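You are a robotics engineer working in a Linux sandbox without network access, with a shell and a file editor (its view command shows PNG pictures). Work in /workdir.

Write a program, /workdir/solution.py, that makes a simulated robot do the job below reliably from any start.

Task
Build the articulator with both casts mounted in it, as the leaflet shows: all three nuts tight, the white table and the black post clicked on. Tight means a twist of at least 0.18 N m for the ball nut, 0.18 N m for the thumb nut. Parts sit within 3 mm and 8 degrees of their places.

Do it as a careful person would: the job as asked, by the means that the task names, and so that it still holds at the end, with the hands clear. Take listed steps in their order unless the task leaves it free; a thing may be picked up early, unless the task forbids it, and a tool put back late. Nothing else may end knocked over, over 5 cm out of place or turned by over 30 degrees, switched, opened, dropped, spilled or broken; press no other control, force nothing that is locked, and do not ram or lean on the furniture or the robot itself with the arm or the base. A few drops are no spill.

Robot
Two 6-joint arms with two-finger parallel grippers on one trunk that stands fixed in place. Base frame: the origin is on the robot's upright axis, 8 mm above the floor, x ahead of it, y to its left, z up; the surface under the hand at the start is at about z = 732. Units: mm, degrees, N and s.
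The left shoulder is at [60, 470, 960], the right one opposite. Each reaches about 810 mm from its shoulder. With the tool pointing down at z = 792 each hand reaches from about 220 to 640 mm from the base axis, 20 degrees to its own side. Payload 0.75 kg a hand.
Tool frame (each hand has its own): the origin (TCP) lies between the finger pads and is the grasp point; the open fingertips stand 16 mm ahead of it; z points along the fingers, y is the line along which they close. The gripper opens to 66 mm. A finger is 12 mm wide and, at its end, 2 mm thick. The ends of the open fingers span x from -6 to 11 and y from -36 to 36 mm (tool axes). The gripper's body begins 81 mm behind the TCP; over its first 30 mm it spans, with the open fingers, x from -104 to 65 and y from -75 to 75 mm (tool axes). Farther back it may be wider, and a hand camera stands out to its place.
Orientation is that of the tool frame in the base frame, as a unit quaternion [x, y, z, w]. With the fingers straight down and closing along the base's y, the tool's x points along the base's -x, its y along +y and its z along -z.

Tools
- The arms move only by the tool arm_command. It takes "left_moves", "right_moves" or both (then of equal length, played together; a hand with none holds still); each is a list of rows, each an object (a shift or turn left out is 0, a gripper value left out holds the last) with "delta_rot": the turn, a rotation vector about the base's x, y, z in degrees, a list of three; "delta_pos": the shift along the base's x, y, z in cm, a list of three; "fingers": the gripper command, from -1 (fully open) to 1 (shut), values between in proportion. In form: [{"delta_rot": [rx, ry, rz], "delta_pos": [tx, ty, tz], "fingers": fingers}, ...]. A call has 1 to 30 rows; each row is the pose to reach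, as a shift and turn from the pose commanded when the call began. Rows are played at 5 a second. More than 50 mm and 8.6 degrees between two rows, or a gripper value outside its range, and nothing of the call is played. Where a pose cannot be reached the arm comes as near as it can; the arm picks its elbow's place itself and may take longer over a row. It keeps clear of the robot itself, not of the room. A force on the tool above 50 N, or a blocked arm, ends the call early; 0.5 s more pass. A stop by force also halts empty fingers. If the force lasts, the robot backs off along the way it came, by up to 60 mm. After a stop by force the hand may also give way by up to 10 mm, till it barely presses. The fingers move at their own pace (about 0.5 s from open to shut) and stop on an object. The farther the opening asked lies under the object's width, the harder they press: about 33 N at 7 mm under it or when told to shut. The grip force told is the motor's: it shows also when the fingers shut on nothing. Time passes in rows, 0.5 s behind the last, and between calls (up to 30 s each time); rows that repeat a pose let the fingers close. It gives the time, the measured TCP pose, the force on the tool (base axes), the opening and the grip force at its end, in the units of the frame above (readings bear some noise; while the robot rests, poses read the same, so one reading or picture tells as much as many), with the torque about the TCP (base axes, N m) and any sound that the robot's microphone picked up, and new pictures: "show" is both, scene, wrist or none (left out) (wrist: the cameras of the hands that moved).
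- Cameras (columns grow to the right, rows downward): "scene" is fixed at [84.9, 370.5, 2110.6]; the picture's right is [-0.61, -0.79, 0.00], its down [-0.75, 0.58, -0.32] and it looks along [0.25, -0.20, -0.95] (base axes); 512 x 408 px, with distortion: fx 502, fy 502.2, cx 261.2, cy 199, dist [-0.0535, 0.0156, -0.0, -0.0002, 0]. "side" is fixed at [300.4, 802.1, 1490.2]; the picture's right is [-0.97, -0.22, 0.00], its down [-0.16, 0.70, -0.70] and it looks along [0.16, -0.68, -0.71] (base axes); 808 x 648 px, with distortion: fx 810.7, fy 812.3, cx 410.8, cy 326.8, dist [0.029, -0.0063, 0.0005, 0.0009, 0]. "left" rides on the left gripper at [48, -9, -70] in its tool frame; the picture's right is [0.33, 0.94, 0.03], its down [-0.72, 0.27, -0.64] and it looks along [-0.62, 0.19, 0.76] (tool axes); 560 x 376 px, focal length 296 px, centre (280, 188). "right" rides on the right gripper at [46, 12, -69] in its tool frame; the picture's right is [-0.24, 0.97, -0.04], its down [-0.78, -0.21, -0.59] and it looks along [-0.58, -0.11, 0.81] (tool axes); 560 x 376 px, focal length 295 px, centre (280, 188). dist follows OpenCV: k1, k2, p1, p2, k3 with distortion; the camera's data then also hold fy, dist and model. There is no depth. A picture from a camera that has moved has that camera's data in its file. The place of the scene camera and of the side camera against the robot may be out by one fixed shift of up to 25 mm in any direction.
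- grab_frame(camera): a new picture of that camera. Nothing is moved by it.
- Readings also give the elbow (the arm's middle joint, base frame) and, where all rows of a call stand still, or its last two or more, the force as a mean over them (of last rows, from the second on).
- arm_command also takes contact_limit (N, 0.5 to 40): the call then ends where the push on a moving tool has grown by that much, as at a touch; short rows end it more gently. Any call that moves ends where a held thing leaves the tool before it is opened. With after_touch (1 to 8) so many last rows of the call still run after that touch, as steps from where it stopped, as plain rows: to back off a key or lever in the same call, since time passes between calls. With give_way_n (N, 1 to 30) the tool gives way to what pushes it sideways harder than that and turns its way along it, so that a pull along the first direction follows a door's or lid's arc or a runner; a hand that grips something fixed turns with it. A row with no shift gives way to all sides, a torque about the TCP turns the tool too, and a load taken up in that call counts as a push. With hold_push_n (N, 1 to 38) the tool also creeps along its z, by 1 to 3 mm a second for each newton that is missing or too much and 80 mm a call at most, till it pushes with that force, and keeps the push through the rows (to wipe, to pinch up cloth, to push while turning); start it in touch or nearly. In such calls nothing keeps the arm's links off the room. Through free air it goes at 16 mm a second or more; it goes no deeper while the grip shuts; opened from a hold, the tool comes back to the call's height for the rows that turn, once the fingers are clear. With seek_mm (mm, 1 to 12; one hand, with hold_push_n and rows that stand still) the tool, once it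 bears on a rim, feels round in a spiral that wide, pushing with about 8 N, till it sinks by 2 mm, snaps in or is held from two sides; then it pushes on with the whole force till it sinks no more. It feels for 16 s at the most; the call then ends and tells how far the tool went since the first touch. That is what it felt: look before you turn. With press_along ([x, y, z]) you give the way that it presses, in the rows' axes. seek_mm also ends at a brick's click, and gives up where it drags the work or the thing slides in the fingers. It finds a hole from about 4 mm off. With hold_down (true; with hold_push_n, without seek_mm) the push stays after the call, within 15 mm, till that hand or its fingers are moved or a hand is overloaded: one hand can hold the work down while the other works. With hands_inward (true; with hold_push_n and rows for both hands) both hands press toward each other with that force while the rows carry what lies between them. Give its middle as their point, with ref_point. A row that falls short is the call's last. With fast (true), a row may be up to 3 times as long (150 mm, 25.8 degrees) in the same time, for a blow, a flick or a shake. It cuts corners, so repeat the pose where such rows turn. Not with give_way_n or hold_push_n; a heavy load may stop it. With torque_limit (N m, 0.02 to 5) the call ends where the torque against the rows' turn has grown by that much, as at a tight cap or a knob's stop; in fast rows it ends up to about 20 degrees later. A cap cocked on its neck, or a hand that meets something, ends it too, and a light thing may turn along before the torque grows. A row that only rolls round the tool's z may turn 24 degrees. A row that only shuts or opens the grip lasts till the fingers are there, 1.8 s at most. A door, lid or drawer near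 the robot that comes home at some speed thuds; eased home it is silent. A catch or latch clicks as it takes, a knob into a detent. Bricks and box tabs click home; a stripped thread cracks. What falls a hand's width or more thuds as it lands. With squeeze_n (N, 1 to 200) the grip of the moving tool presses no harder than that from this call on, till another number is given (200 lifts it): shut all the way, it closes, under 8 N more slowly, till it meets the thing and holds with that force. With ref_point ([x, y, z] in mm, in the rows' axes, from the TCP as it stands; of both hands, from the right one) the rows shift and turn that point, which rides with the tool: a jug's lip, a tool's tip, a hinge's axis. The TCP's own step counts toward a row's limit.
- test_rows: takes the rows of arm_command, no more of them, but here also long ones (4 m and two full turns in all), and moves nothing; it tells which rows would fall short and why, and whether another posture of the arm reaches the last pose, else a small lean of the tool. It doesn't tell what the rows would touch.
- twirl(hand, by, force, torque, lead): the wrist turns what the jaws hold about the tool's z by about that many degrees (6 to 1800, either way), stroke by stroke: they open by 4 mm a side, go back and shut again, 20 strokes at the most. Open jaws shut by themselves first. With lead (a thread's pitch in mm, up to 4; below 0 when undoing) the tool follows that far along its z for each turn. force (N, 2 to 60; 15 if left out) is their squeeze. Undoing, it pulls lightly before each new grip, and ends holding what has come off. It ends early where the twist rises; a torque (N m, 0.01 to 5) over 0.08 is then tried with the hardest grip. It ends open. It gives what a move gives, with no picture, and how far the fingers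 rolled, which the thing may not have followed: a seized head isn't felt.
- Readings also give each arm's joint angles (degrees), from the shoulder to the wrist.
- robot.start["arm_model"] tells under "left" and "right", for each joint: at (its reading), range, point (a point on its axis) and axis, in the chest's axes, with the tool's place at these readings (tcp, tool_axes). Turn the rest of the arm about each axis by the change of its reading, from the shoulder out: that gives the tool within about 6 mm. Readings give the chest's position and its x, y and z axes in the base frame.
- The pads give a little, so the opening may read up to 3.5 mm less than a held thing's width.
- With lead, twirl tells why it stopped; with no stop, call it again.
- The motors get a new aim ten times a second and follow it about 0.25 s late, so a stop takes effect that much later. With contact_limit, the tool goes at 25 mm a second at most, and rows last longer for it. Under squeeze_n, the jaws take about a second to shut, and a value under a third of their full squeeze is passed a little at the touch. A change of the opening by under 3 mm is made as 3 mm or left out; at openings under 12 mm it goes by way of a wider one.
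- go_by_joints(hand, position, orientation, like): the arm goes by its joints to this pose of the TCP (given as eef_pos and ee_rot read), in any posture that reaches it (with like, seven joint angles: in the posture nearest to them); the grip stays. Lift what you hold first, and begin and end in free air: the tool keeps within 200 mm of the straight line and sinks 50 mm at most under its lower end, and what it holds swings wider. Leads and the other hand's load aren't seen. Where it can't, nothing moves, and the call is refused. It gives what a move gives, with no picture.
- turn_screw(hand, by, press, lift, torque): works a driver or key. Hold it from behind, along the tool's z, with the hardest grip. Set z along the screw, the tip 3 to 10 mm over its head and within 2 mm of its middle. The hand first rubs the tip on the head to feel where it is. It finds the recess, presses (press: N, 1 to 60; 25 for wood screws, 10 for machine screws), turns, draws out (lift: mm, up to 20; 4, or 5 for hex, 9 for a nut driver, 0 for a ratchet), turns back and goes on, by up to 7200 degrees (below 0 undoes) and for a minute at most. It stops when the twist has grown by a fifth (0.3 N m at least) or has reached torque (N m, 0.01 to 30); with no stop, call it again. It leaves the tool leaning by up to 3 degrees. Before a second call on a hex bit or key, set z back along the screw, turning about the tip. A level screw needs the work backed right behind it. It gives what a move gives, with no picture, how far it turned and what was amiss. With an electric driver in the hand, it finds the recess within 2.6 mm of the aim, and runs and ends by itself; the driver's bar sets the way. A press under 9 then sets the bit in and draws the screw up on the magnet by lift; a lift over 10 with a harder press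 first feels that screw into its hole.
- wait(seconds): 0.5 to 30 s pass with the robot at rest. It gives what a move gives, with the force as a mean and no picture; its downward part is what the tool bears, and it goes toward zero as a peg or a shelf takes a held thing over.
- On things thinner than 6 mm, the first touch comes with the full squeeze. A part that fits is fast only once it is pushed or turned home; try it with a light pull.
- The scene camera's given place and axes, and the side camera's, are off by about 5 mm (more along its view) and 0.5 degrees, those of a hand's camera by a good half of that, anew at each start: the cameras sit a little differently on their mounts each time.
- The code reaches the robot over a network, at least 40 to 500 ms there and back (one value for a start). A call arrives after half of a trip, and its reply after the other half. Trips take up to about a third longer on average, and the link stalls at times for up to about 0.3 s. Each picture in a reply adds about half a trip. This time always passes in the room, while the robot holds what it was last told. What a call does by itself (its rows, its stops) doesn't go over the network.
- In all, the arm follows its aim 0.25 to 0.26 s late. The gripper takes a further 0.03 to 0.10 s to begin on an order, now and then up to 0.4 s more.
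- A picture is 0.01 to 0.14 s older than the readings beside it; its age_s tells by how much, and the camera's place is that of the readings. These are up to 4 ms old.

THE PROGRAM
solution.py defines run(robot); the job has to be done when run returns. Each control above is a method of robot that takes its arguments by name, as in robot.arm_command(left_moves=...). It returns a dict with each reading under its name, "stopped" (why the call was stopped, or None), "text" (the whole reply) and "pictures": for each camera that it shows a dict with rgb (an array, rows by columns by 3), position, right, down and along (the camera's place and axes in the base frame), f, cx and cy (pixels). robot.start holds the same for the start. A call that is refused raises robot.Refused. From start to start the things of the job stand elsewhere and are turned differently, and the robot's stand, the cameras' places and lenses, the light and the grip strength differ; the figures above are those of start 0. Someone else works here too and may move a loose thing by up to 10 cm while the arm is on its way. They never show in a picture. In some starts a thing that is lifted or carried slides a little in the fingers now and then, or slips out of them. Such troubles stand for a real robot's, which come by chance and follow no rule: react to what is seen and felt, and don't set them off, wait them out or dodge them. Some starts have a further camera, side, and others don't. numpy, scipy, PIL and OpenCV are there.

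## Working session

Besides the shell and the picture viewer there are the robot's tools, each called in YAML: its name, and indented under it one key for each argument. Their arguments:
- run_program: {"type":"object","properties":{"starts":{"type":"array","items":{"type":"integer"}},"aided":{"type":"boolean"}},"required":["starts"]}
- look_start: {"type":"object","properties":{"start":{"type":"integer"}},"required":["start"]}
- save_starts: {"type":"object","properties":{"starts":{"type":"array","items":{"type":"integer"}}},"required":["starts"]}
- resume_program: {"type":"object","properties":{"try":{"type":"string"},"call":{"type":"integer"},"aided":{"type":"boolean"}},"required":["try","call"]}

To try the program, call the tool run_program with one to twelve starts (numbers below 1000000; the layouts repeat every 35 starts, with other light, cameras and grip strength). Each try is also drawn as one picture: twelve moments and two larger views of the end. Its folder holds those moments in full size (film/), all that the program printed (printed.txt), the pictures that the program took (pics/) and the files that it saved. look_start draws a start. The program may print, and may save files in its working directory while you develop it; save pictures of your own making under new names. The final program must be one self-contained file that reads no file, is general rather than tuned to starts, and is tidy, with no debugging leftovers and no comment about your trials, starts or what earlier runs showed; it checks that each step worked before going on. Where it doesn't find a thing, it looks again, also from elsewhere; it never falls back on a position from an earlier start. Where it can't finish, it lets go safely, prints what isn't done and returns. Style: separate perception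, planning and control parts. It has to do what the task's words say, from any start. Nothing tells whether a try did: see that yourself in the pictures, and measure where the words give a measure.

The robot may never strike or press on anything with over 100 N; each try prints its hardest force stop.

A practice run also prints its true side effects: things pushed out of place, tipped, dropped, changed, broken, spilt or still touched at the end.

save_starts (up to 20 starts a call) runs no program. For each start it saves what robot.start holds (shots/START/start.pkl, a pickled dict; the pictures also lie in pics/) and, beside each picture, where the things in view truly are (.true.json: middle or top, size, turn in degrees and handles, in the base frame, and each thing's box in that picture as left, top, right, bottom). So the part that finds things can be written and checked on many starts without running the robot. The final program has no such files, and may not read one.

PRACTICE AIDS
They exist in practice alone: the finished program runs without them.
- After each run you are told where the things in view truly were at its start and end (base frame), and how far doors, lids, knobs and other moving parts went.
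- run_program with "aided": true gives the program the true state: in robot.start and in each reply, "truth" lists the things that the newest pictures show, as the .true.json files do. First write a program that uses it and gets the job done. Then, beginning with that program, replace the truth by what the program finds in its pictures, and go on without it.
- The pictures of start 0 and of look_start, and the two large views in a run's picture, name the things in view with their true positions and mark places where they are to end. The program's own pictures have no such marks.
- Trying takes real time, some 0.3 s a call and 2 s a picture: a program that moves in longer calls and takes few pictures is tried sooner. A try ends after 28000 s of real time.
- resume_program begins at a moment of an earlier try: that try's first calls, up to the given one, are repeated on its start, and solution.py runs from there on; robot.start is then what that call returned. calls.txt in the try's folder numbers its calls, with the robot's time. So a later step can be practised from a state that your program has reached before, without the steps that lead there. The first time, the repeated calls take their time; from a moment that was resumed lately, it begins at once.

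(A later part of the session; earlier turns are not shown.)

```bash
cd /workdir; cat src/0_head.py src/1_geometry.py src/2_shapes.py
```

```text
"""Builds the dental articulator with a two-armed robot.

Geometry    rigid motions, the arms' kinematics and the shapes of the parts and the gripper
Perception  finds the parts in the hand cameras' pictures and calibrates the arms on them
Planning    picks the place to build at, and a hand and a grasp for each part
Control     moves the soft arms precisely, and grips, sets down, presses and tightens
Job         the leaflet's steps, each one checked before the next begins

Lengths are in mm, forces in N; joint angles, yaws and leans are in degrees, twists in radians.
"""
from dataclasses import dataclass
from itertools import product

import cv2
import numpy as np
from scipy.linalg import block_diag
from scipy.spatial import ConvexHull
from scipy.spatial.transform import Rotation


# ======================================================================================
# Geometry
# ======================================================================================

UP = np.array([0.0, 0.0, 1.0])


def rot_x(angle):
    c, s = np.cos(np.radians(angle)), np.sin(np.radians(angle))
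    return np.array([[1, 0, 0], [0, c, -s], [0, s, c]])


def rot_y(angle):
    c, s = np.cos(np.radians(angle)), np.sin(np.radians(angle))
    return np.array([[c, 0, s], [0, 1, 0], [-s, 0, c]])


def rot_z(angle):
    c, s = np.cos(np.radians(angle)), np.sin(np.radians(angle))
    return np.array([[c, -s, 0], [s, c, 0], [0, 0, 1]])


def pose(rotation=None, position=(0, 0, 0)):
    result = np.eye(4)
    if rotation is not None:
        result[:3, :3] = rotation
    result[:3, 3] = position
    return result


def shift(x=0.0, y=0.0, z=0.0):
    return pose(None, (x, y, z))


def invert(place):
    return pose(place[:3, :3].T, -place[:3, 3] @ place[:3, :3])


def carry(place, points):
    return points @ place[:3, :3].T + place[:3, 3]


def from_twist(twist):
    return pose(cv2.Rodrigues(np.array(twist[3:], float))[0], twist[:3])


def to_twist(place):
    return np.concatenate([place[:3, 3], Rotation.from_matrix(place[:3, :3]).as_rotvec()])


def adjoint(place):
    """Turns a small motion given in the axes of `place` into the same motion in its parent's."""
    x, y, z = place[:3, 3]
    result = np.zeros((6, 6))
    result[:3, :3] = result[3:, 3:] = place[:3, :3]
    result[:3, 3:] = np.array([[0, -z, y], [z, 0, -x], [-y, x, 0]]) @ place[:3, :3]
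    return result


def spread(lengths, angles):
    """Standard deviations of a twist, from millimetres and degrees."""
    return np.concatenate([np.ones(3) * lengths, np.ones(3) * np.radians(angles)])


def unit(vectors):
    return vectors / np.maximum(np.linalg.norm(vectors, axis=-1, keepdims=True), 1e-9)


def heading(vector):
    return np.degrees(np.arctan2(vector[1], vector[0]))


def wrap(angle, period=360.0):
    return (angle + period / 2) % period - period / 2


def angle_between(a, b):
    return np.degrees(np.arccos(np.clip(unit(a) @ unit(b), -1, 1)))


# ---- Arm kinematics: waist, shoulder, elbow, forearm roll, wrist pitch, tool roll ----

SHOULDER = {"left": np.array([60.0, 470.0, 960.0]), "right": np.array([60.0, -470.0, 960.0])}
UPPER_ARM = np.array([59.55, 0.0, 300.0])
FOREARM = 300.0
WRIST_TO_TOOL = 199.8


def chain(side, joints):
    """The tool's pose, and a point on each joint's axis with that axis."""
    waist = rot_z(joints[0])
    fore = waist @ rot_y(joints[1] + joints[2])
    rolled = fore @ rot_z(joints[3])
    tool = rolled @ rot_y(joints[4]) @ rot_z(joints[5])
    shoulder = SHOULDER[side]
    elbow = shoulder + waist @ rot_y(joints[1]) @ UPPER_ARM
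    wrist = elbow + FOREARM * fore[:, 2]
    points = np.array([shoulder, shoulder, elbow, wrist, wrist, wrist])
    axes = np.array([UP, waist[:, 1], waist[:, 1], fore[:, 2], rolled[:, 1], tool[:, 2]])
    return pose(tool, wrist + WRIST_TO_TOOL * tool[:, 2]), points, axes


def forward(side, joints):
    return chain(side, joints)[0]


def inverse(side, tool):
    """The joint angles that give a tool pose with the elbow up, or None beyond the arm's length."""
    wrist = tool[:3, 3] - WRIST_TO_TOOL * tool[:3, 2] - SHOULDER[side]
    span, upper = np.linalg.norm(wrist), np.linalg.norm(UPPER_ARM)
    if not 50 < span < upper + FOREARM:
        return None
    kink = np.degrees(np.arctan2(UPPER_ARM[0], UPPER_ARM[2]))
    rise = np.arccos((upper ** 2 + span ** 2 - FOREARM ** 2) / (2 * upper * span))
    waist = heading(wrist)
    shoulder = np.degrees(np.arctan2(np.hypot(*wrist[:2]), wrist[2]) - rise) - kink
    elbow = np.degrees(np.arccos((span ** 2 - upper ** 2 - FOREARM ** 2) / (2 * upper * FOREARM))) + kink
    rest = (rot_z(waist) @ rot_y(shoulder + elbow)).T @ tool[:3, :3]
    pitch = np.degrees(np.arccos(np.clip(rest[2, 2], -1, 1)))
    return np.array([waist, shoulder, elbow, heading(rest[:, 2]), pitch, heading((-rest[2, 0], rest[2, 1]))])


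def pointing_down(yaw, lean=0.0):
    """A tool that closes level, its camera on the side away from `yaw` and its fingers leaning toward it."""
    return rot_z(yaw) @ rot_y(180 - lean)


# ---- Shapes ----

class Solid:
    """A convex body. `outline` and `crease` tell how well its contour and its inner edges show."""

    def __init__(self, *layers, outline=1.0, crease=0.0):
        self.corners = np.vstack(layers)
        self.outline, self.crease = outline, crease
        self.hull = ConvexHull(self.corners)
        self.planes = np.unique(self.hull.equations.round(5), axis=0)
        self.centre = (self.corners.min(0) + self.corners.max(0)) / 2
        self.radius = np.linalg.norm(self.corners - self.centre, axis=1).max()

    def edges(self):
        """Both ends of each edge and the normals of the two faces that meet there."""
        face, corner = np.nonzero(self.hull.neighbors > np.arange(len(self.hull.neighbors))[:, None])
        first, second = self.hull.equations[face, :3], self.hull.equations[self.hull.neighbors[face, corner], :3]
        ends = [self.corners[self.hull.simplices[face, (corner + k) % 3]] for k in (1, 2)]
        bent = np.sum(first * second, axis=1) < 0.9999
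        return ends[0][bent], ends[1][bent], first[bent], second[bent]

    def distance(self, points):
        """How far the points lie outside the body at least; negative inside it."""
        return (points @ self.planes[:, :3].T + self.planes[:, 3]).max(axis=1)

    def hides(self, points, eye, margin):
        rays = eye - points
        along = np.clip(np.sum((self.centre - points) * rays, axis=1) / np.sum(rays * rays, axis=1), 0, 1)
        hidden = np.linalg.norm(points + along[:, None] * rays - self.centre, axis=1) < self.radius + margin
        if hidden.any():
            height = points[hidden] @ self.planes[:, :3].T + self.planes[:, 3] - margin
            slope = rays[hidden] @ self.planes[:, :3].T + 1e-9
            crossing = -height / slope
            hidden[hidden] = (np.where(slope < 0, crossing, 0).max(axis=1)
                              < np.where(slope > 0, crossing, 1).min(axis=1))
        return hidden


class Mark:
    """A closed line that shows on a level face, such as the rim of a hole."""

    def __init__(self, corners, crease=1.0, facing=UP):
        self.corners, self.facing = corners, facing
        self.outline, self.crease = 0.0, crease

    def edges(self):
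        normals = np.tile(self.facing, (len(self.corners), 1))
        return self.corners, np.roll(self.corners, 1, axis=0), normals, normals


class Shape:
    """Convex bodies and marks, with sample points along all their edges."""

    STEP = 2.0

    def __init__(self, pieces):
        self.solids = [piece for piece in pieces if isinstance(piece, Solid)]
        self.corners = np.vstack([solid.corners for solid in self.solids])
        self.centre = (self.corners.min(0) + self.corners.max(0)) / 2
        self.radius = np.linalg.norm(self.corners - self.centre, axis=1).max()
        self.height = self.corners[:, 2].max()
        samples = [np.concatenate(column) for column in zip(*map(self.sample, pieces))]
        self.points, self.steps, self.first, self.second, self.outline, self.crease = samples

    def sample(self, piece):
        starts, ends, first, second = piece.edges()
        counts = np.ceil(np.linalg.norm(ends - starts, axis=1) / self.STEP).astype(int)
        edge = np.repeat(np.arange(len(counts)), counts)
        steps = ((ends - starts) / counts[:, None])[edge]
        points = starts[edge] + steps * (np.arange(len(edge)) - (np.cumsum(counts) - counts)[edge] + 0.5)[:, None]
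        sharp = (np.sum(first * second, axis=1) < 0.75) | isinstance(piece, Mark)
        bare = np.ones(len(points), bool)
        for other in self.solids:
            if other is not piece and isinstance(piece, Solid):
                bare &= other.distance(points) > 0.02
        columns = points, steps, first[edge], second[edge], np.full(len(edge), piece.outline), piece.crease * sharp[edge]
        return [column[bare] for column in columns]

    def weights_from(self, eye):
        """How well each edge sample shows from a point, but for what stands before it."""
        rays = eye - self.points
        first, second = np.sum(rays * self.first, axis=1) > 0, np.sum(rays * self.second, axis=1) > 0
        return np.where(first != second, self.outline, self.crease * first)


def ring(radius, z, x=0.0, y=0.0, count=24):
    angles = np.linspace(0, 2 * np.pi, count, endpoint=False)
    radius = radius * (1 + (np.pi / count) ** 2 / 3)
    return np.column_stack([x + radius * np.cos(angles), y + radius * np.sin(angles), np.full(count, z)])


def drum(radius, bottom, top, x=0.0, y=0.0, count=24, **looks):
    return Solid(ring(radius, bottom, x, y, count), ring(radius, top, x, y, count), **looks)


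def oblong(half, near, far, z, corner=0.0):
    """A rectangle from -half to half in x and from near to far in y, with rounded corners."""
    points = []
    for k, (x, y) in enumerate([(half - corner, far - corner), (corner - half, far - corner),
                                (corner - half, near + corner), (half - corner, near + corner)]):
        angles = np.radians(90 * k + np.linspace(0, 90, 5 if corner else 1))
        points += [(x + corner * np.cos(a), y + corner * np.sin(a), z) for a in angles]
    return np.array(points)


def slab(half, near, far, bottom, top, corner=0.0, **looks):
    return Solid(oblong(half, near, far, bottom, corner), oblong(half, near, far, top, corner), **looks)


def mirrored(half_outline, z, size=1.0):
    """A level outline from its half at positive x."""
    half = size * np.array(half_outline, float)
    return np.column_stack([np.vstack([half, half[::-1] * (-1, 1)]), np.full(2 * len(half), z)])


# Each part's axes are those it has in the finished articulator: z up, x along the cross bar, the nose
# toward -y. Its origin lies under its middle. The kit's common size factor is measured at run time.

FOOT = 1.0  # a chamfered bottom edge shows this far above the underside


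def frame_shape(rod=(53.4, 54.4, 3.6, 97.7), height=13.3, bar=(67.6, 15.1, 7.4), stem=(20.9, -73.2, 10.8), disc=29.9,
                peg=(18.4, 2.5, 17.0), stud=(-54.6, 2.7, 19.6)):
    pieces = [slab(bar[0], rod[1] - bar[1], rod[1] + bar[1], FOOT, height, bar[2], crease=0.1),
              slab(stem[0], stem[1], rod[1], FOOT, height, stem[2], crease=0.1),
              drum(disc, FOOT, height, count=48, crease=0.1),
              drum(stud[1], height, stud[2], 0, stud[0], count=10, outline=0.4)]
    for side in (-1, 1):
        pieces += [drum(rod[2], height, rod[3], side * rod[0], rod[1], count=12, outline=0.3),
                   drum(peg[1], height, peg[2], side * peg[0], count=10, outline=0.4)]
    return pieces


def column_shape(radius=9.6, rim=9.6, height=64.6, bore=4.0):
    return [drum(radius, FOOT, height - 0.5, outline=0.3), Mark(ring(rim, height), 0.7), Mark(ring(bore, height), 3.0)]


def cross_bar_shape(half=64.9, width=10.8, height=9.4, corner=8.0, hole_x=53.2, hole=4.2):
    return [slab(half, -width, width, FOOT, height, corner, outline=0.3),
            Mark(oblong(half, -width, width, height, corner)),
            Mark(ring(hole, height, -hole_x), 1.5), Mark(ring(hole, height, hole_x), 1.5)]


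def ball_nut_shape(radius=12.3, height=9.3, cone=(8.6, 5.7, 16.7), ball=(5.6, 19.6)):
    belts = [ring(ball[0] * np.cos(a), ball[1] + ball[0] * np.sin(a), count=14) for a in np.radians(range(-50, 81, 26))]
    return [drum(radius, FOOT, height, crease=0.3), Solid(*belts, outline=0.5),
            Solid(ring(cone[0], height), ring(cone[1], cone[2]), outline=0.2), Mark(ring(cone[0], height), 0.2)]


def key_shape(base, key):
    return Solid(oblong(key[0] + 1.5, -key[1] - 1.5, key[1] + 1.5, base),
                 oblong(key[0], -key[1], key[1], base + key[2]), outline=0.5, crease=0.2)


def black_plate_shape(radius=25.9, height=9.6, key=(8.7, 4.8, 5.7), hole_x=18.4, hole=2.8):
    return [drum(radius, FOOT, height, count=40, crease=0.4), key_shape(height, key),
            Mark(ring(hole, height, -hole_x), 3.0), Mark(ring(hole, height, hole_x), 3.0)]


def red_plate_shape(radius=26.0, height=8.9, screw=(2.7, 27.1), peg=(17.8, 2.1, 14.4)):
    pieces = [drum(radius, FOOT, height, count=40, crease=0.4), drum(screw[0], height, screw[1], count=12, outline=0.6)]
    for y in (-peg[0], peg[0]):
        pieces += [drum(peg[1], height, peg[2], 0, y, 10, outline=2.0), Mark(ring(peg[1], height, 0, y, 10))]
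    return pieces


def teeth_shape(arch, gum, crown, widths):
    line = mirrored(arch, 0)
    return [Solid(*[ring(width, z, x, y, 8) for x, y, _ in pair for width, z in zip(widths, (gum, crown))], outline=0.15)
            for pair in zip(line, line[1:])]


def yellow_cast_shape(edge=((29.7, 24.5), (32.8, 17.8), (30.8, 1.7), (21.4, -14.1), (6.8, -23.2)), foot=24.4,
                      body=(11.1, 22.3), arch=((24.3, 17.2), (21.9, 2.4), (13.7, -9.2), (4.4, -15.7)), top=35.2,
                      widths=(7.3, 3.4)):
    return [Solid(ring(foot, FOOT), mirrored(edge, body[0], 0.95), outline=0.4),
            Solid(mirrored(edge, body[0]), mirrored(edge, body[1]), crease=0.1), *teeth_shape(arch, body[1], top, widths)]


def blue_cast_shape(edge=((29.7, 23.7), (32.7, 17.3), (30.3, 1.31), (21.4, -13.9), (6.4, -23.2)), head=(24.0, 36.1),
                    body=(12.6, 24.6), inset=0.98, key=(8.8, 5.1, 5.7),
                    arch=((25.3, 17.0), (22.0, 1.8), (14.6, -10.4), (5.1, -16.1)), widths=(5.6, 2.4)):
    return [Solid(ring(*head, count=32), mirrored(edge, body[1], inset)), key_shape(head[1], key),
            Mark(ring(*head, count=32), 0.3), Mark(mirrored(edge, body[1], inset), 0.5),
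            Solid(mirrored(edge, body[0]), mirrored(edge, body[1]), outline=0.5), *teeth_shape(arch, body[0], FOOT, widths)]


def wax_shape(edge=((28.0, 23.6), (32.1, 18.3), (29.8, 1.9), (21.0, -13.3), (6.5, -22.4)), height=8.5, inset=0.93):
    return [Solid(mirrored(edge, 0.5), mirrored(edge, height), crease=0.1), Mark(mirrored(edge, height, inset), 0.1)]


def upper_arm_shape(bar=(66.8, 12.7, 12.4, 8.9), hinge=(53.3, 54.4, 8.8, 14.0), stem=(13.5, -65.6, 9.6, 8.8),
                    peg_y=17.4, hole=3.4, pin_y=-54.2, stud=(2.0, 20.1)):
    pieces = [slab(bar[0], hinge[1] - bar[1], hinge[1] + bar[1], FOOT, bar[2], bar[3], crease=0.2),
              slab(stem[0], stem[1], hinge[1], FOOT, stem[2], stem[3], crease=0.2),
              drum(stud[0], bar[2], stud[1], 0, hinge[1], 10, outline=0.4)]
    pieces += [Mark(ring(hinge[2], hinge[3], side * hinge[0], hinge[1])) for side in (-1, 1)]
    return pieces + [Mark(ring(hole, stem[2], 0, y, 16), 0.7) for y in (-peg_y, 0, peg_y, pin_y)]


def table_shape(radius=14.5, height=12.3):
    return [drum(radius, FOOT, height, outline=0.4), Mark(ring(radius, height))]


def thumb_nut_shape(radius=12.2, collar=4.0, height=14.3, bore=3.0):
    return [drum(radius, collar, height, crease=0.6), drum(7.0, 0, collar, outline=0), Mark(ring(bore, height), 2.0)]


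def post_shape(radius=6.4, shoulder=26.6, tip=4.2, height=29.6):
    return [Solid(ring(radius, 0), ring(radius, shoulder), ring(tip, height)), Mark(ring(3.0, 0), 0.5, -UP)]


def pin_shape(shaft=2.8, radius=7.1, neck=93.8, height=108.4):
    return [drum(shaft, 0, neck, count=12, outline=0.5), drum(radius, neck, height, outline=0.7),
            Mark(ring(radius, height))]


def finger_shape(side):
    """The finger on one side of y, with the tip of its pad at y = 0."""
    flip = np.array([1.0, side, 1.0])
    end = flip * [(x, y, 17.0) for x in (-1.8, 8.2) for y in (0.1, 1.7)]
    waist = flip * [(-13.2, 3.2, -16), (11.8, 3.2, -16), (-9.0, 16.0, -16), (14.9, 16.0, -16)]
    heel = flip * [(-23.6, 6, -45), (-15, 31, -45), (20, 6, -45), (20, 31, -45), *product((-26, 12), (8, 25), (-80,))]
    knuckle = flip * [(x, y, z) for x, z, _ in ring(12.7, 0, 12.1, -46.8, 12) for y in (6.6, 29.0)]
    return [Solid(end, waist), Solid(waist, heel, outline=0), Solid(knuckle, outline=0)]


FINGERS = {side: Shape(finger_shape(side)) for side in (-1, 1)}
FINGERTIP = np.array([3.2, 0.0, 17.0])
FULL_OPENING = 66.0


@dataclass
class Kind:
    """What the parts of one sort have in common."""

    name: str
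    shape: Shape
    period: float  # the turn about z after which it looks the same; 0 if it is round


FRAME = Kind("frame", Shape(frame_shape()), 360)
COLUMN = Kind("column", Shape(column_shape()), 0)
CROSS_BAR = Kind("cross bar", Shape(cross_bar_shape()), 180)
BALL_NUT = Kind("ball nut", Shape(ball_nut_shape()), 0)
BLACK_PLATE = Kind("black plate", Shape(black_plate_shape()), 180)
TABLE = Kind("pin table", Shape(table_shape()), 0)
YELLOW_CAST = Kind("yellow cast", Shape(yellow_cast_shape()), 360)
WAX = Kind("wax bite", Shape(wax_shape()), 360)
BLUE_CAST = Kind("blue cast", Shape(blue_cast_shape()), 360)
RED_PLATE = Kind("red plate", Shape(red_plate_shape()), 180)
ARM = Kind("upper arm", Shape(upper_arm_shape()), 360)
THUMB_NUT = Kind("thumb nut", Shape(thumb_nut_shape()), 0)
POST = Kind("prop post", Shape(post_shape()), 0)
PIN = Kind("incisal pin", Shape(pin_shape()), 0)
```

```bash
cd /workdir; cat src/3_fit.py src/4_belief.py
```

```text
# ======================================================================================
# Perception
# ======================================================================================

class View:
    """One picture of a hand camera, prepared for finding edges."""

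    def __init__(self, picture):
        self.image = cv2.GaussianBlur(np.asarray(picture["rgb"], np.float32), (0, 0), 0.6)
        self.focal = picture["f"]
        self.centre = np.array([picture["cx"], picture["cy"]]) - 0.5
        self.size = np.array(self.image.shape[1::-1])
        tones = np.log(cv2.GaussianBlur(self.image, (0, 0), 0.7) + 25)
        across, down = (cv2.Sobel(tones, -1, *order, scale=0.125) for order in ((1, 0), (0, 1)))
        xx, xy, yy = (cv2.transform(a * b, np.ones((1, 3))) for a, b in ((across, across), (across, down), (down, down)))
        self.grain = cv2.merge([xx - yy, 2 * xy]) / (xx + yy + 0.05 ** 2)[..., None]
        self.soft_grain = cv2.GaussianBlur(self.grain, (0, 0), 1.6)

    def project(self, points):
        return self.focal * points[..., :2] / np.maximum(points[..., 2:], 1.0) + self.centre

    def contains(self, pixels, margin=3):
        return np.all((pixels > margin) & (pixels < self.size - 1 - margin), axis=-1)

    @staticmethod
    def read(layer, pixels):
        return cv2.remap(layer, pixels.astype(np.float32), None, cv2.INTER_LINEAR, borderMode=cv2.BORDER_REPLICATE)


def hidden(points, screens):
    """Which points (camera axes) lie behind one of the screens, each a shape, its place and a margin."""
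    result = np.zeros(len(points), bool)
    for shape, place, margin in screens:
        back = np.linalg.inv(place)
        local = carry(back, points)
        for solid in shape.solids:
            result |= solid.hides(local, back[:3, 3], margin)
    return result


class Contour:
    """The edge samples of a shape that show in a view, and how they move when the shape does."""

    def __init__(self, view, shape, place, scale, screens=()):
        sized = place @ np.diag([scale, scale, scale, 1.0])
        weights = shape.weights_from(invert(place)[:3, 3] / scale)
        index = np.flatnonzero(weights)
        points = carry(sized, shape.points[index])
        bare = ~hidden(points, [(shape, sized, -0.05)])
        index, points = index[bare], points[bare]
        worth = weights[index] * np.linalg.norm(shape.steps[index], axis=1)
        shown = (points[:, 2] > 20) & view.contains(view.project(points))
        shown[shown] = ~hidden(points[shown], screens)
        self.share = worth[shown].sum() / max(worth.sum(), 1e-9)
        self.view, self.index, self.kinds = view, index[shown], weights[index[shown]]
        self.points, self.steps = scale * shape.points[self.index], scale * shape.steps[self.index]
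        self.move_to(place)

    def move_to(self, place):
        seen = carry(place, self.points)
        self.pixels = self.view.project(seen)
        lens = np.zeros((len(seen), 2, 3))
        lens[:, 0, 0] = lens[:, 1, 1] = 1
        lens[:, :, 2] = -seen[:, :2] / seen[:, 2:]
        by_shift = (self.view.focal / seen[:, 2])[:, None, None] * lens @ place[:3, :3]
        self.motion = np.concatenate([by_shift, np.cross(self.points[:, None], by_shift)], axis=2)
        steps = np.einsum("nij,nj->ni", by_shift, self.steps)
        self.weights = self.kinds * np.linalg.norm(steps, axis=1)
        self.tangents = unit(steps)
        self.normals = self.tangents[:, ::-1] * (1, -1)

    def search(self, covariance, random):
        """The likely twist that lays the contour best on the picture's edges, and its score."""
        pick = np.searchsorted(np.cumsum(self.weights), (np.arange(110) + 0.5) / 110 * self.weights.sum())
        x, y = self.normals[pick].T
        wanted = (np.column_stack([x * x - y * y, 2 * x * y]).ravel() / len(pick)).astype(np.float32)
        root = np.linalg.cholesky(covariance + 1e-10 * np.eye(6))
        ways, reach, axes = np.linalg.svd(self.motion[pick].reshape(-1, 6) @ root, full_matrices=False)
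        ways, reach = (ways * reach).T, reach / np.sqrt(len(pick))
        count = int(np.clip(3 * np.prod(np.maximum(1, 1.6 * reach)), 30, 5000))
        tries = random.uniform(-2.7, 2.7, (count, 6)) * np.minimum(1, reach)
        tries[0] = 0
        for layer, keep, step in ((self.view.soft_grain, 12, 1.2), (self.view.grain, 5, 0.6), (self.view.grain, 1, 0.0)):
            pixels = self.pixels[pick] + (tries @ ways).reshape(len(tries), -1, 2)
            scores = self.view.read(layer, pixels).reshape(len(tries), -1) @ wanted - 0.004 * np.sum(tries ** 2, axis=1)
            best = tries[np.argsort(-scores)[:keep]]
            jitter = random.normal(size=(40, len(best), 6)) * np.minimum(step / (reach + 1e-9), reach)
            tries = np.vstack([best, *(best + jitter)])
        return root @ axes.T @ best[0], scores.max()

    def measure(self, window):
        """The distance from each sample to the nearest clear edge across it, and how clear that edge is."""
        offsets = np.arange(-5.0, 5.01, 0.5)
        line = self.pixels[:, None] + offsets[:, None] * self.normals[:, None]
        colours = sum(self.view.read(self.view.image, line + k * self.tangents[:, None]) for k in (-1, 0, 1)) / 3
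        slopes = np.linalg.norm(colours[:, 3:] - colours[:, :-3], axis=2) / 1.5
        middle, offsets = slopes[:, 1:-1], offsets[1:-4] + 0.75
        contrast = middle / (colours.mean(axis=(1, 2))[:, None] + 25)
        peaks = (middle >= slopes[:, :-2]) & (middle > slopes[:, 2:])
        rows = np.arange(len(line))
        best = np.argmax(peaks * contrast / (contrast + 0.1) * np.exp(-0.5 * (offsets / window) ** 2), axis=1)
        before, top, after = slopes[rows, best], slopes[rows, best + 1], slopes[rows, best + 2]
        gaps = offsets[best] + 0.25 * np.clip((after - before) / np.maximum(2 * top - before - after, 1e-6), -1, 1)
        contrast = contrast[rows, best] * peaks[rows, best]
        return gaps, contrast ** 2 / (contrast ** 2 + 0.04 ** 2)


@dataclass
class Fit:
    """A shape's place in a camera's axes, as one picture shows it."""

    place: np.ndarray
    information: np.ndarray
    pull: np.ndarray
    quality: float
    share: float


def fit_shape(view, shape, place, covariance, scale, screens, random):
    """Lays a shape's edges on the picture's, starting from a place that is known to within `covariance`."""
    contour = Contour(view, shape, place, scale, screens)
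    if contour.weights.sum() < 15:
        return None
    twist = contour.search(covariance, random)[0]
    found = place @ from_twist(twist)
    if np.abs(contour.motion @ twist).max() > 3:
        contour = Contour(view, shape, found, scale, screens)
        if contour.weights.sum() < 15:
            return None
    prior = np.linalg.inv(covariance + 1e-10 * np.eye(6))
    for window in (2.0, 1.4, 1.0, 0.8):
        contour.move_to(found)
        gaps, clear = contour.measure(window + 0.4)
        agree = clear / (1 + (gaps / window) ** 2) ** 2
        slopes = np.einsum("ni,nij->nj", contour.normals, contour.motion)
        weighted = slopes.T * contour.weights * agree * 0.5
        information, pull = weighted @ slopes, weighted @ gaps
        twist = to_twist(invert(place) @ found)
        found = found @ from_twist(np.linalg.solve(information + prior, pull - prior @ twist))
    return Fit(found, information, pull + information @ twist, np.average(agree, weights=contour.weights), contour.share)


class Belief:
    """A Kalman filter over the kit's size and a tree of frames: arms, cameras, bench and parts."""

    def __init__(self):
        self.scale = 1.0
        self.covariance = np.array([[0.025 ** 2]])
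        self.links = []

    def enrol(self, link, deviations):
        first = len(self.covariance)
        self.covariance = block_diag(self.covariance, np.diag(np.square(deviations)))
        self.links.append(link)
        return slice(first, len(self.covariance))

    def loosen(self, link, deviations):
        self.covariance[link.span, link.span] += np.diag(np.square(deviations))

    def restart(self, link, parent, local, deviations):
        link.parent, link.local = parent, local
        self.covariance[link.span] = 0
        self.covariance[:, link.span] = 0
        self.loosen(link, deviations)

    def fade(self, link, memory, deviations):
        """Lets a small error that changes with the posture keep only a share of its value."""
        link.local = from_twist(memory * to_twist(link.local))
        self.covariance[link.span] *= memory
        self.covariance[:, link.span] *= memory
        self.loosen(link, deviations * np.sqrt(1 - memory ** 2))

    def relation(self, base, link):
        """The place of one frame in another, and how its twist depends on the unknowns."""
        slopes = np.zeros((6, len(self.covariance)))
        place = link.place(slopes, 1)
        return invert(base.place(slopes, -1)) @ place, adjoint(invert(place)) @ slopes

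    def appearance(self, camera, link):
        """Like relation, for a picture, in which a bigger part looks like a nearer one."""
        place, slopes = self.relation(camera, link)
        slopes[:3, 0] = -place[:3, 3] @ place[:3, :3]
        return place, slopes

    def doubt(self, slopes):
        return slopes @ self.covariance @ slopes.T

    def hand_over(self, link, parent):
        """From now on the frame moves with another parent."""
        link.local, slopes = self.relation(parent, link)
        link.parent = parent
        change = np.eye(len(self.covariance))
        change[link.span] = slopes
        self.covariance = change @ self.covariance @ change.T

    def correct(self, slopes, information, pull):
        """Takes in a measurement, given as its information matrix and that matrix times its residual."""
        shared = self.covariance @ slopes.T
        gain = shared @ np.linalg.inv(np.eye(len(slopes)) + information @ slopes @ shared)
        self.covariance = self.covariance - gain @ information @ shared.T
        self.covariance = (self.covariance + self.covariance.T) / 2
        change = gain @ pull
        self.scale *= 1 + change[0]
        for link in self.links:
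            link.nudge(change[link.span])

    def assume(self, base, link, twist, deviations):
        """Takes in that a frame lies a twist away from where it is believed to lie in another."""
        information = np.diag(1 / np.square(deviations))
        self.correct(self.relation(base, link)[1], information, information @ twist)


class Link:
    """A frame with an uncertain place in its parent's."""

    def __init__(self, belief, parent, local, deviations):
        self.parent, self.local = parent, local
        self.span = belief.enrol(self, deviations)

    def place(self, slopes=None, sign=1):
        """The place in the base frame. Adds to `slopes` how it moves with the unknowns."""
        place = self.local if self.parent is None else self.parent.place(slopes, sign) @ self.local
        if slopes is not None:
            slopes[:, self.span] += sign * adjoint(place)
        return place

    def nudge(self, change):
        self.local = self.local @ from_twist(change)


class ArmLink:
    """A tool frame behind joints that read wrong by an offset, and by some play in the way they last turned."""

    OFFSET = (0.5, 0.5, 0.5, 1.8, 1.8, 2.0)
    PLAY = (0.05, 0.05, 0.05, 0.12, 0.12, 0.12)

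    def __init__(self, belief, side):
        self.side = side
        self.stand = Link(belief, None, pose(None, SHOULDER[side]), spread(1.0, 0.15))
        self.joints, self.ways, self.errors = np.zeros(6), np.zeros(6), np.zeros(12)
        self.span = belief.enrol(self, self.OFFSET + self.PLAY)

    @property
    def misreading(self):
        return self.errors[:6] + self.errors[6:] * self.ways

    def place(self, slopes=None, sign=1):
        stand = self.stand.place(slopes, sign) @ pose(None, -SHOULDER[self.side])
        place, points, axes = chain(self.side, self.joints + self.misreading)
        if slopes is not None:
            screws = np.radians(np.hstack([np.cross(points, axes), axes]).T)
            slopes[:, self.span] += sign * np.hstack([screws, screws * self.ways])
        return stand @ place

    def nudge(self, change):
        self.errors = self.errors + change
```

```bash
cd /workdir; cat src/5_world.py src/7_plan.py src/8_control.py; cat dev/exp.py
```

```text
def tool_reading(reply, side):
    return pose(Rotation.from_quat(reply[f"{side}_ee_rot"]).as_matrix(), reply[f"{side}_eef_pos"])


def joint_reading(reply, side):
    """The joint angles, which are told to a tenth of a degree only, refined by the tool's told position."""
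    joints = np.delete(np.array(reply[f"{side}_joint angles"], float), 2)
    if side == "left":
        joints *= (-1, 1, 1, -1, 1, -1)
    tool, points, axes = chain(side, joints)
    slopes = np.radians(np.cross(axes, tool[:3, 3] - points).T)
    return joints + slopes.T @ np.linalg.solve(slopes @ slopes.T + 10 * np.eye(3), reply[f"{side}_eef_pos"] - tool[:3, 3])


def camera_reading(picture):
    left, _, right = np.linalg.svd(np.array([picture["right"], picture["down"], picture["along"]], float).T)
    return pose(left @ right, picture["position"])


class Part(Link):
    """A thing of the job, with its believed place."""

    def __init__(self, belief, kind, parent, local, deviations):
        super().__init__(belief, parent, local, deviations)
        self.kind, self.shape = kind, kind.shape


@dataclass
class Shot:
    """A hand camera's picture with the posture it was taken in."""

    side: str
    view: View
    joints: np.ndarray
    ways: np.ndarray
    opening: float


class Hand:
    """Where one gripper and its camera truly are."""

    SLOP = spread(0.3, 0.07)

    def __init__(self, belief, side, start):
        self.belief, self.side = belief, side
        self.arm = ArmLink(belief, side)
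        self.tool = Link(belief, self.arm, np.eye(4), self.SLOP)
        mount = invert(tool_reading(start, side)) @ camera_reading(start["pictures"][side])
        self.camera = Link(belief, self.tool, mount, spread((2.5, 2.5, 4.0), 0.3))
        self.opening = FULL_OPENING

    def take_posture(self, joints, ways, opening):
        moved = np.abs((joints - self.arm.joints) / (20, 20, 30, 40, 40, 120)).sum()
        if moved:
            self.belief.fade(self.tool, 0.95 * np.exp(-moved), self.SLOP)
        self.arm.joints, self.arm.ways, self.opening = joints, ways, opening

    def joints_for(self, tool):
        """The joint readings at which the tool truly has this pose, or None."""
        stand = self.arm.stand.place() @ pose(None, -SHOULDER[self.side])
        joints = inverse(self.side, invert(stand) @ tool @ invert(self.tool.local))
        return None if joints is None else joints - self.arm.misreading

    def finger_screens(self):
        return [(shape, invert(self.camera.local) @ shift(y=side * self.opening / 2), 0.7)
                for side, shape in FINGERS.items()]


class World:
    """What is known of the bench, the parts and the hands."""

    def __init__(self, start):
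        self.belief = Belief()
        self.random = np.random.default_rng(0)
        self.hands = {side: Hand(self.belief, side, start) for side in SHOULDER}
        self.bench = Link(self.belief, None, shift(z=738.0), spread((0, 0, 9.0), 0))
        self.parts = []

    @property
    def scale(self):
        return self.belief.scale

    @property
    def bench_height(self):
        return self.bench.local[2, 3]

    def sized(self, place):
        return place @ np.diag([self.scale] * 3 + [1.0])

    def recall(self, shot):
        """Puts the hand that took a shot back into that posture, and returns it."""
        hand = self.hands[shot.side]
        hand.take_posture(shot.joints, shot.ways, shot.opening)
        return hand

    def absorb(self, camera, link, fit, centre, radius):
        """Corrects the belief by a fit, allowing for edges that show a little off their true place."""
        place, slopes = self.belief.appearance(camera, link)
        if not isinstance(link, Part):
            slopes[:, 0] = 0
        ray = centre - invert(place)[:3, 3]
        blur = 0.0009 * np.linalg.norm(ray)
        floor = block_diag(blur ** 2 * (np.eye(3) + np.outer(ray, ray) / radius ** 2), (1.5 * blur / radius) ** 2 * np.eye(3))
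        about = adjoint(pose(None, centre))
        damping = np.linalg.inv(np.eye(6) + fit.information @ about @ floor @ about.T)
        self.belief.correct(slopes, damping @ fit.information, damping @ fit.pull)

    def see_fingers(self, shot):
        """Finds the camera's seat on the hand from the fingers in its picture."""
        hand = self.recall(shot)
        both = Shape([Solid(solid.corners + (0, side * shot.opening / 2, 0), outline=solid.outline)
                      for side, shape in FINGERS.items() for solid in shape.solids])
        place, slopes = self.belief.relation(hand.camera, hand.tool)
        fit = fit_shape(shot.view, both, place, self.belief.doubt(slopes), 1.0, [], self.random)
        if fit and fit.quality > 0.55:
            self.absorb(hand.camera, hand.tool, fit, np.zeros(3), shot.opening / 2)
        return fit

    def screens(self, hand, part):
        back = invert(hand.camera.place())
        middle = carry(back @ part.place(), part.shape.centre)
        screens = hand.finger_screens()
        for other in self.parts:
            place = back @ self.sized(other.place())
            aside = np.linalg.norm(np.cross(carry(place, other.shape.centre), unit(middle)))
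            if other is not part and aside < other.shape.radius + part.shape.radius:
                screens.append((other.shape, place, -0.3))
        return screens

    def match(self, shot, part, slack=spread(0.3, 0.3)):
        """Fits a part to a shot near its believed place, without changing the belief."""
        hand = self.recall(shot)
        place, slopes = self.belief.appearance(hand.camera, part)
        middle = carry(place, part.shape.centre)
        if middle[2] < 30 or not shot.view.contains(shot.view.project(middle), -part.shape.radius * 250 / middle[2]):
            return None
        covariance = self.belief.doubt(slopes) + np.diag(slack ** 2)
        return fit_shape(shot.view, part.shape, place, covariance, self.scale, self.screens(hand, part), self.random)

    def see(self, shot, part, least_share=0.3):
        """Corrects the belief by what a shot shows of a part. Returns the fit if the part was there."""
        fit = self.match(shot, part)
        if fit is None or fit.share < least_share or fit.quality < 0.42:
            return None
        corners = self.scale * part.shape.corners
        self.absorb(self.hands[shot.side].camera, part, fit, self.scale * part.shape.centre, np.ptp(corners[:, 0]) / 2)
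        return fit


# ======================================================================================
# Planning
# ======================================================================================

JOINT_RANGE = np.array([[-110, -45, 30, -110, 20, -168], [110, 66, 168, 110, 121, 168]])


def usable(joints):
    """Whether a posture keeps off the joints' stops, the stretched elbow and the straight wrist."""
    return joints is not None and bool(np.all((JOINT_RANGE[0] < joints) & (joints < JOINT_RANGE[1])))


def viewing_pose(hand, target, distance, yaw, lean):
    """The tool pose from which the camera sees a target just above the fingertips."""
    mount, rotation = hand.camera.local, pointing_down(yaw, lean)
    sight = unit(np.array([14.0, 0.0, 17.0]) - mount[:3, 3])
    return pose(rotation, target - rotation @ (mount[:3, 3] + distance * sight))


# ======================================================================================
# Control
# ======================================================================================

class Trouble(Exception):
    """A step did not come off as it should."""


class Arm:
    """Drives one arm. Its joints are soft and stick, so each aim leads its joint by a learnt angle."""

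    LINK_WEIGHTS = (7.8, 7.4, 8.3)  # N: upper arm, forearm, hand
    SAG = np.array([0.0, 0.175, 0.13, 0.75, 0.6, 0.0])  # degrees for each N m of the arm's own weight
    SOFTNESS = np.array([0.6, 0.62, 0.38, 3.0, 1.2, 3.0])  # degrees for each N m of a load
    STICTION = np.array([0.15, 0.62, 0.1, 0.17, 0.2, 0.2])  # degrees
    NEGLIGIBLE = np.array([0.012, 0.03, 0.02, 0.04, 0.04, 0.12])  # degrees

    def __init__(self, robot, hand):
        self.robot, self.hand, self.side = robot, hand, hand.side
        self.joints = joint_reading(robot.start, self.side)
        self.ways = np.zeros(6)
        self.learnt = {way: np.zeros(6) for way in (-1, 1)}
        self.aim = self.joints + self.lead(self.joints, self.ways)
        self.take_reply(robot.start)

    @property
    def tool(self):
        self.hand.take_posture(self.joints, self.ways, self.opening)
        return self.hand.tool.place()

    def take_reply(self, reply):
        joints = joint_reading(reply, self.side)
        self.ways = np.where(np.abs(joints - self.joints) > 0.2, np.sign(joints - self.joints), self.ways)
        self.reply, self.joints, self.opening = reply, joints, reply[f"{self.side}_gripper_width"]
        self.hand.take_posture(self.joints, self.ways, self.opening)

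    def weight_torques(self, joints):
        tool, points, axes = chain(self.side, joints)
        centres = (points[1] + points[2]) / 2, (points[2] + points[3]) / 2, carry(tool, np.array([-5.0, 0, -105.0]))
        torques = np.zeros(6)
        for weight, centre, count in zip(self.LINK_WEIGHTS, centres, (2, 3, 6)):
            torques[:count] -= weight * np.cross(axes, centre - points)[:count, 2] / 1000
        return torques

    def lead(self, joints, ways):
        """How far the aim has to lie from the joints to turn them these ways, or to leave them at rest."""
        weight = self.weight_torques(joints)
        learnt = ((1 + ways) * self.learnt[1] + (1 - ways) * self.learnt[-1]) / 2
        return ways * (self.STICTION + 0.07 * np.abs(weight)) - self.SAG * weight + learnt

    def strain(self):
        """How far friction and contact hold each joint from its aim, by the motors' torques."""
        _, points, axes = chain(self.side, self.joints)
        force = self.reply.get(f"{self.side}_mean force", self.reply[f"{self.side}_ft_force"])
        inner = np.cross(axes[:3], points[3] - points[:3]) @ force / 1000
        return self.SOFTNESS * np.concatenate([inner, axes[3:] @ self.reply[f"{self.side}_torque"]])

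    def reckon_aim(self):
        """Works out the aim after a call in which the robot changed it by itself."""
        self.aim = self.joints - self.SAG * self.weight_torques(self.joints) - self.strain()
        self.learnt = {way: np.zeros(6) for way in (-1, 1)}

    def play(self, aims, opening=None, **options):
        """Sends the aims, with as many rows between them as the robot's limits ask for."""
        rows, last = [], self.aim
        for aim in aims:
            step = to_twist(invert(forward(self.side, last)) @ forward(self.side, aim))
            count = int(max(np.linalg.norm(step[:3]) / 48, np.degrees(np.linalg.norm(step[3:])) / 8.3)) + 1
            rows.extend(np.linspace(last, aim, count + 1)[1:])
            last = aim
        grip = {} if opening is None else {"fingers": float(np.clip(1 - 2 * opening / FULL_OPENING, -1, 1))}
        show = options.pop("show", "none")
        while rows:
            batch, rows = rows[:30], rows[30:]
            origin = forward(self.side, self.aim)
            moves = [dict(delta_pos=((tool[:3, 3] - origin[:3, 3]) / 10).tolist(),
                          delta_rot=np.degrees(to_twist(pose(tool[:3, :3] @ origin[:3, :3].T))[3:]).tolist(), **grip)
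                     for tool in (forward(self.side, aim) for aim in batch)]
            reply = self.robot.arm_command(**{f"{self.side}_moves": moves}, show="none" if rows else show, **options)
            self.take_reply(reply)
            if reply["stopped"]:
                self.reckon_aim()
                return False
            self.aim = batch[-1]
        return True

    def follow(self, path, free=True, rest=2, **options):
        """Takes the joints along a path. In free air, it learns the lead from where they end."""
        start, aims = self.joints, []
        for before, joints in zip([start, *path], path):
            ways = np.sign(joints - before) * (np.abs(joints - before) > self.NEGLIGIBLE)
            aims.append(joints + self.lead(joints, ways))
        if not self.play(aims + aims[-1:] * rest, **options):
            raise Trouble(f"the {self.side} arm was stopped: {self.reply['stopped']}")
        if free and rest:
            for way, learnt in self.learnt.items():
                learnt += np.where(ways == way, 0.25, 0.08 * np.abs(ways)) * (path[-1] - self.joints)
                np.clip(learnt, -1.0, 1.0, out=learnt)

    def joints_for(self, tool):
        joints = self.hand.joints_for(tool)
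        if joints is None:
            raise Trouble(f"the {self.side} arm cannot reach that far")
        return joints

    def line(self, goal, step):
        start = self.tool
        twist = to_twist(invert(start) @ goal)
        count = int(max(np.linalg.norm(twist[:3]) / step, np.degrees(np.linalg.norm(twist[3:])) / 7.5)) + 1
        return [self.joints_for(start @ from_twist(twist * k / count)) for k in range(1, count + 1)]

    def move(self, goal, step=20.0, **options):
        """Takes the tool along a straight line."""
        self.follow(self.line(goal, step), **options)

    def miss(self, goal, point):
        """How far a point that rides with the tool is from where it should be."""
        return carry(self.tool, point) - carry(goal, point)

    def settle(self, goal, point, tolerance, tries=6):
        """Brings a point that rides with the tool right over its place."""
        for _ in range(tries):
            miss = self.miss(goal, point)
            if np.linalg.norm(miss[:2]) < tolerance and abs(miss[2]) < 0.5 + 2 * tolerance:
                break
            self.move(goal)

    def shot(self):
        """A picture from where the arm rests."""
        if self.side not in (self.reply.get("pictures") or {}):
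            self.play([self.aim], show="wrist")
        return Shot(self.side, View(self.reply["pictures"][self.side]), self.joints, self.ways, self.opening)

from sol import *
import pickle
from PIL import Image
np.set_printoptions(precision=1,suppress=True,linewidth=250)
KIND={'articulator frame':FRAME,'upper arm':ARM,'cross bar':CROSS_BAR,'black mounting plate':BLACK_PLATE,'red mounting plate':RED_PLATE,'wax bite':WAX,'yellow mounted cast':YELLOW_CAST,'blue mounted cast':BLUE_CAST,'pin table':TABLE,'thumb nut':THUMB_NUT,'ball nut':BALL_NUT,'column':COLUMN,'prop post':POST,'incisal pin':PIN}
DEG=np.array([1,1,1,57.3,57.3,57.3])
def log(*a): print(*a,file=open('log.txt','a'))
class X:
    def __init__(s,robot,truth):
        s.W=W=World(robot.start); s.A={h:Arm(robot,W.hands[h]) for h in W.hands}; s.n=0; s.P={}
        z=np.median([t['centre'][2]-t['size'][2]/2 for t in truth if 'plate' in t['name'] or 'cast' in t['name']]); W.belief.restart(W.bench,None,shift(z=z),spread((0,0,1),0))
        for t in truth:
            k=KIND[t['name']]; R=rot_z(t['yaw']); sd=spread((1,1,.02),(.02,.02,1)); c=k.shape.centre.copy(); c[2]=t['size'][2]/2
            if k is POST: R=R@rot_y(90); sd=spread((.3,1,1),(3,.5,.01))
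            p=np.array(t['centre'])-R@c-(0,0,z)
            if p[2]<2: p[2]=0
            elif k is not POST: sd=spread(1,1)
            q=Part(W.belief,k,W.bench,pose(R,p),sd); W.parts.append(q); s.P.setdefault(k.name,[]).append(q)
        for A in s.A.values(): log('fing',W.see_fingers(A.shot()).quality)
    def dump(s,name='state.pkl'):
        r=s.A['left'].robot
        for A in s.A.values(): A.robot=None
        pickle.dump(s,open(name,'wb')); s.attach(r); log('DUMP',name,max(A.reply['time_s'] for A in s.A.values()))
    def attach(s,r):
        for A in s.A.values(): A.robot=r
        return s
    def look(s,A,parts,tag=None):
        W=s.W; sh=A.shot(); out=''
        for p in parts:
            b=p.place(); f=W.see(sh,p); out+=f' {p.kind.name}:'+(f'q{f.quality:.2f} s{f.share:.2f} d{to_twist(invert(b)@p.place())*DEG}' if f else 'none')
        if tag:
            log(' look',s.n,tag,out); im=cv2.resize((255*(A.reply['pictures'][A.side]['rgb']/255.)**.7).astype(np.uint8),None,fx=2,fy=2,interpolation=cv2.INTER_CUBIC)
            for p in parts:
                c=Contour(sh.view,p.shape,W.belief.relation(A.hand.camera,p)[0],W.scale,W.screens(A.hand,p))
                for u in np.round(c.pixels*2+.5).astype(int): im[u[1]:u[1]+2,u[0]:u[0]+2]=(255,0,255)
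            Image.fromarray(im).save(f'o{s.n:03d}_{tag}.png'); s.n+=1
        return sh
    def true(s,A,p):
        c=carry(s.W.sized(p.place()),p.shape.centre); T=[t for t in A.reply.get('truth',[]) if KIND.get(t['name']) and KIND[t['name']].name==p.kind.name]
        if T: t=min(T,key=lambda t:np.linalg.norm(t['centre']-c)); log('  true',p.kind.name,t['centre'],t['yaw'],t.get('tilt',0),'believed',c,round(heading(p.place()[:2,0]),1),round(angle_between(p.place()[:3,2],UP),1))
    def go(s,A,G,**kw):
        q=A.joints_for(G); n=int(max(np.linalg.norm(G[:3,3]-A.tool[:3,3])/40,np.linalg.norm(to_twist(invert(G)@A.tool)[3:])*57.3/7.5))+1
        A.follow(list(np.linspace(A.joints,q,n+1)[1:]),**kw)
    def over(s,A,G,z=900,**kw):
        T=A.tool
        if T[2,3]<z: A.move(shift(z=z-T[2,3])@T,30,rest=0)
        s.go(A,shift(z=max(z-G[2,3],10))@G,rest=0,opening=kw.pop('opening',None)); A.move(G,25,**kw)
    def survey(s,A,L):
        for x,y,yaw,lean in L:
            c=[(abs(dy)/3+abs(dl),i,G) for i,(dy,dl) in enumerate(product(range(-60,61,15),range(-25,26,5))) for G in [viewing_pose(A.hand,np.array([x,y,735]),290,yaw+dy,lean+dl)] if usable(A.hand.joints_for(G)) and G[2,3]>890]
            if not c: log('skip',x,y,yaw); continue
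            s.go(A,min(c)[2],show='wrist',rest=3); s.look(A,sorted(s.W.parts,key=lambda p:-np.ptp(p.shape.corners[:,0])))
        log('cal',A.side,A.hand.arm.errors[:6],round(s.W.scale,4),s.W.bench_height)
    def st(s,A,G,pt): return f"miss {A.miss(G,pt)} rot {to_twist(invert(G)@A.tool)[3:]*57.3} F {np.array(A.reply[A.side+'_ft_force'])} w {A.opening} g {A.reply[A.side+'_grip_force']} {A.reply.get('sound','')}"
    def grasp(s,p,at,yaw,lean,tip=(3.2,0,17)):
        R=pointing_down(yaw,lean); return pose(R,carry(s.W.sized(p.place()),np.array(at,float))-R@tip)
    def pick(s,A,p,at,yaw,lean,op,tip=(3.2,0,17),**kw):
        g=lambda:s.grasp(p,at,yaw if not p.kind.period else yaw+heading(p.place()[:2,0]),lean,tip)
        s.over(A,shift(z=50)@g(),opening=op,show='wrist',rest=3); s.look(A,[p],'hover')
        A.move(shift(z=15)@g(),12,show='wrist'); s.look(A,[p],'near'); A.move(g(),5); A.settle(g(),FINGERTIP,1.,2); log(' at',s.st(A,g(),FINGERTIP))
        A.play([A.aim]*2,opening=0,show='wrist',**kw); log(' shut',s.st(A,g(),FINGERTIP))
        s.W.belief.hand_over(p,A.hand.tool); s.W.belief.loosen(p,spread((1,1,.2),(.7,.7,2))); s.look(A,[p],'shut'); s.true(A,p)
        A.move(shift(z=50)@A.tool,12,show='wrist'); s.W.belief.loosen(p,spread(.5,1)); s.look(A,[p],'lift'); s.true(A,p)
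    def place(s,A,p,seat,enter,yaw=None,refs=(),z=930,stages=None):
        F=s.P['frame'][0]; pt=lambda:p.local[:3,3]
        def g(h):
            S=F.place()@pose(seat[:3,:3],seat[:3,3]*s.W.scale+(0,0,h))
            if yaw is not None: S=S@pose(rot_z(yaw+90-heading((S@invert(p.local))[:2,1])))
            return S@invert(p.local)
        s.over(A,g(enter+30),z,show='wrist',rest=3); s.W.belief.loosen(p,spread(.5,1)); s.look(A,[F,*refs,p],'above')
        A.move(g(enter+4),10,show='wrist'); s.look(A,[F,*refs,p],'close'); s.true(A,p); A.settle(g(enter+3),pt(),.6,4); log(' set',s.st(A,g(enter+3),pt()))
        for h in stages or sorted({max(enter-7,-3),-3},reverse=True):
            A.move(g(h),3 if h>enter-8 else 8,free=False,show='wrist'); log(' down',h,s.st(A,g(0),pt())); s.true(A,p)
            if A.miss(g(h),pt())[2]>4.5: break
        s.look(A,[],'down'); return g
    def release(s,A,p,op):
        A.play([A.joints+A.lead(A.joints,np.zeros(6))]*2); A.play([A.aim]*2,opening=op); s.W.belief.hand_over(p,s.P['frame'][0]); s.W.belief.loosen(p,spread(1.5,2)); s.W.belief.loosen(s.P['frame'][0],spread((1,1,0),(0,0,1)))
        A.move(shift(z=50)@A.tool,12,show='wrist'); s.look(A,[s.P['frame'][0],p],'after'); s.true(A,p); log(' in frame',p.local[:3,3]/s.W.scale)
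def truth(i):
    import common; return common.truth(i)
```

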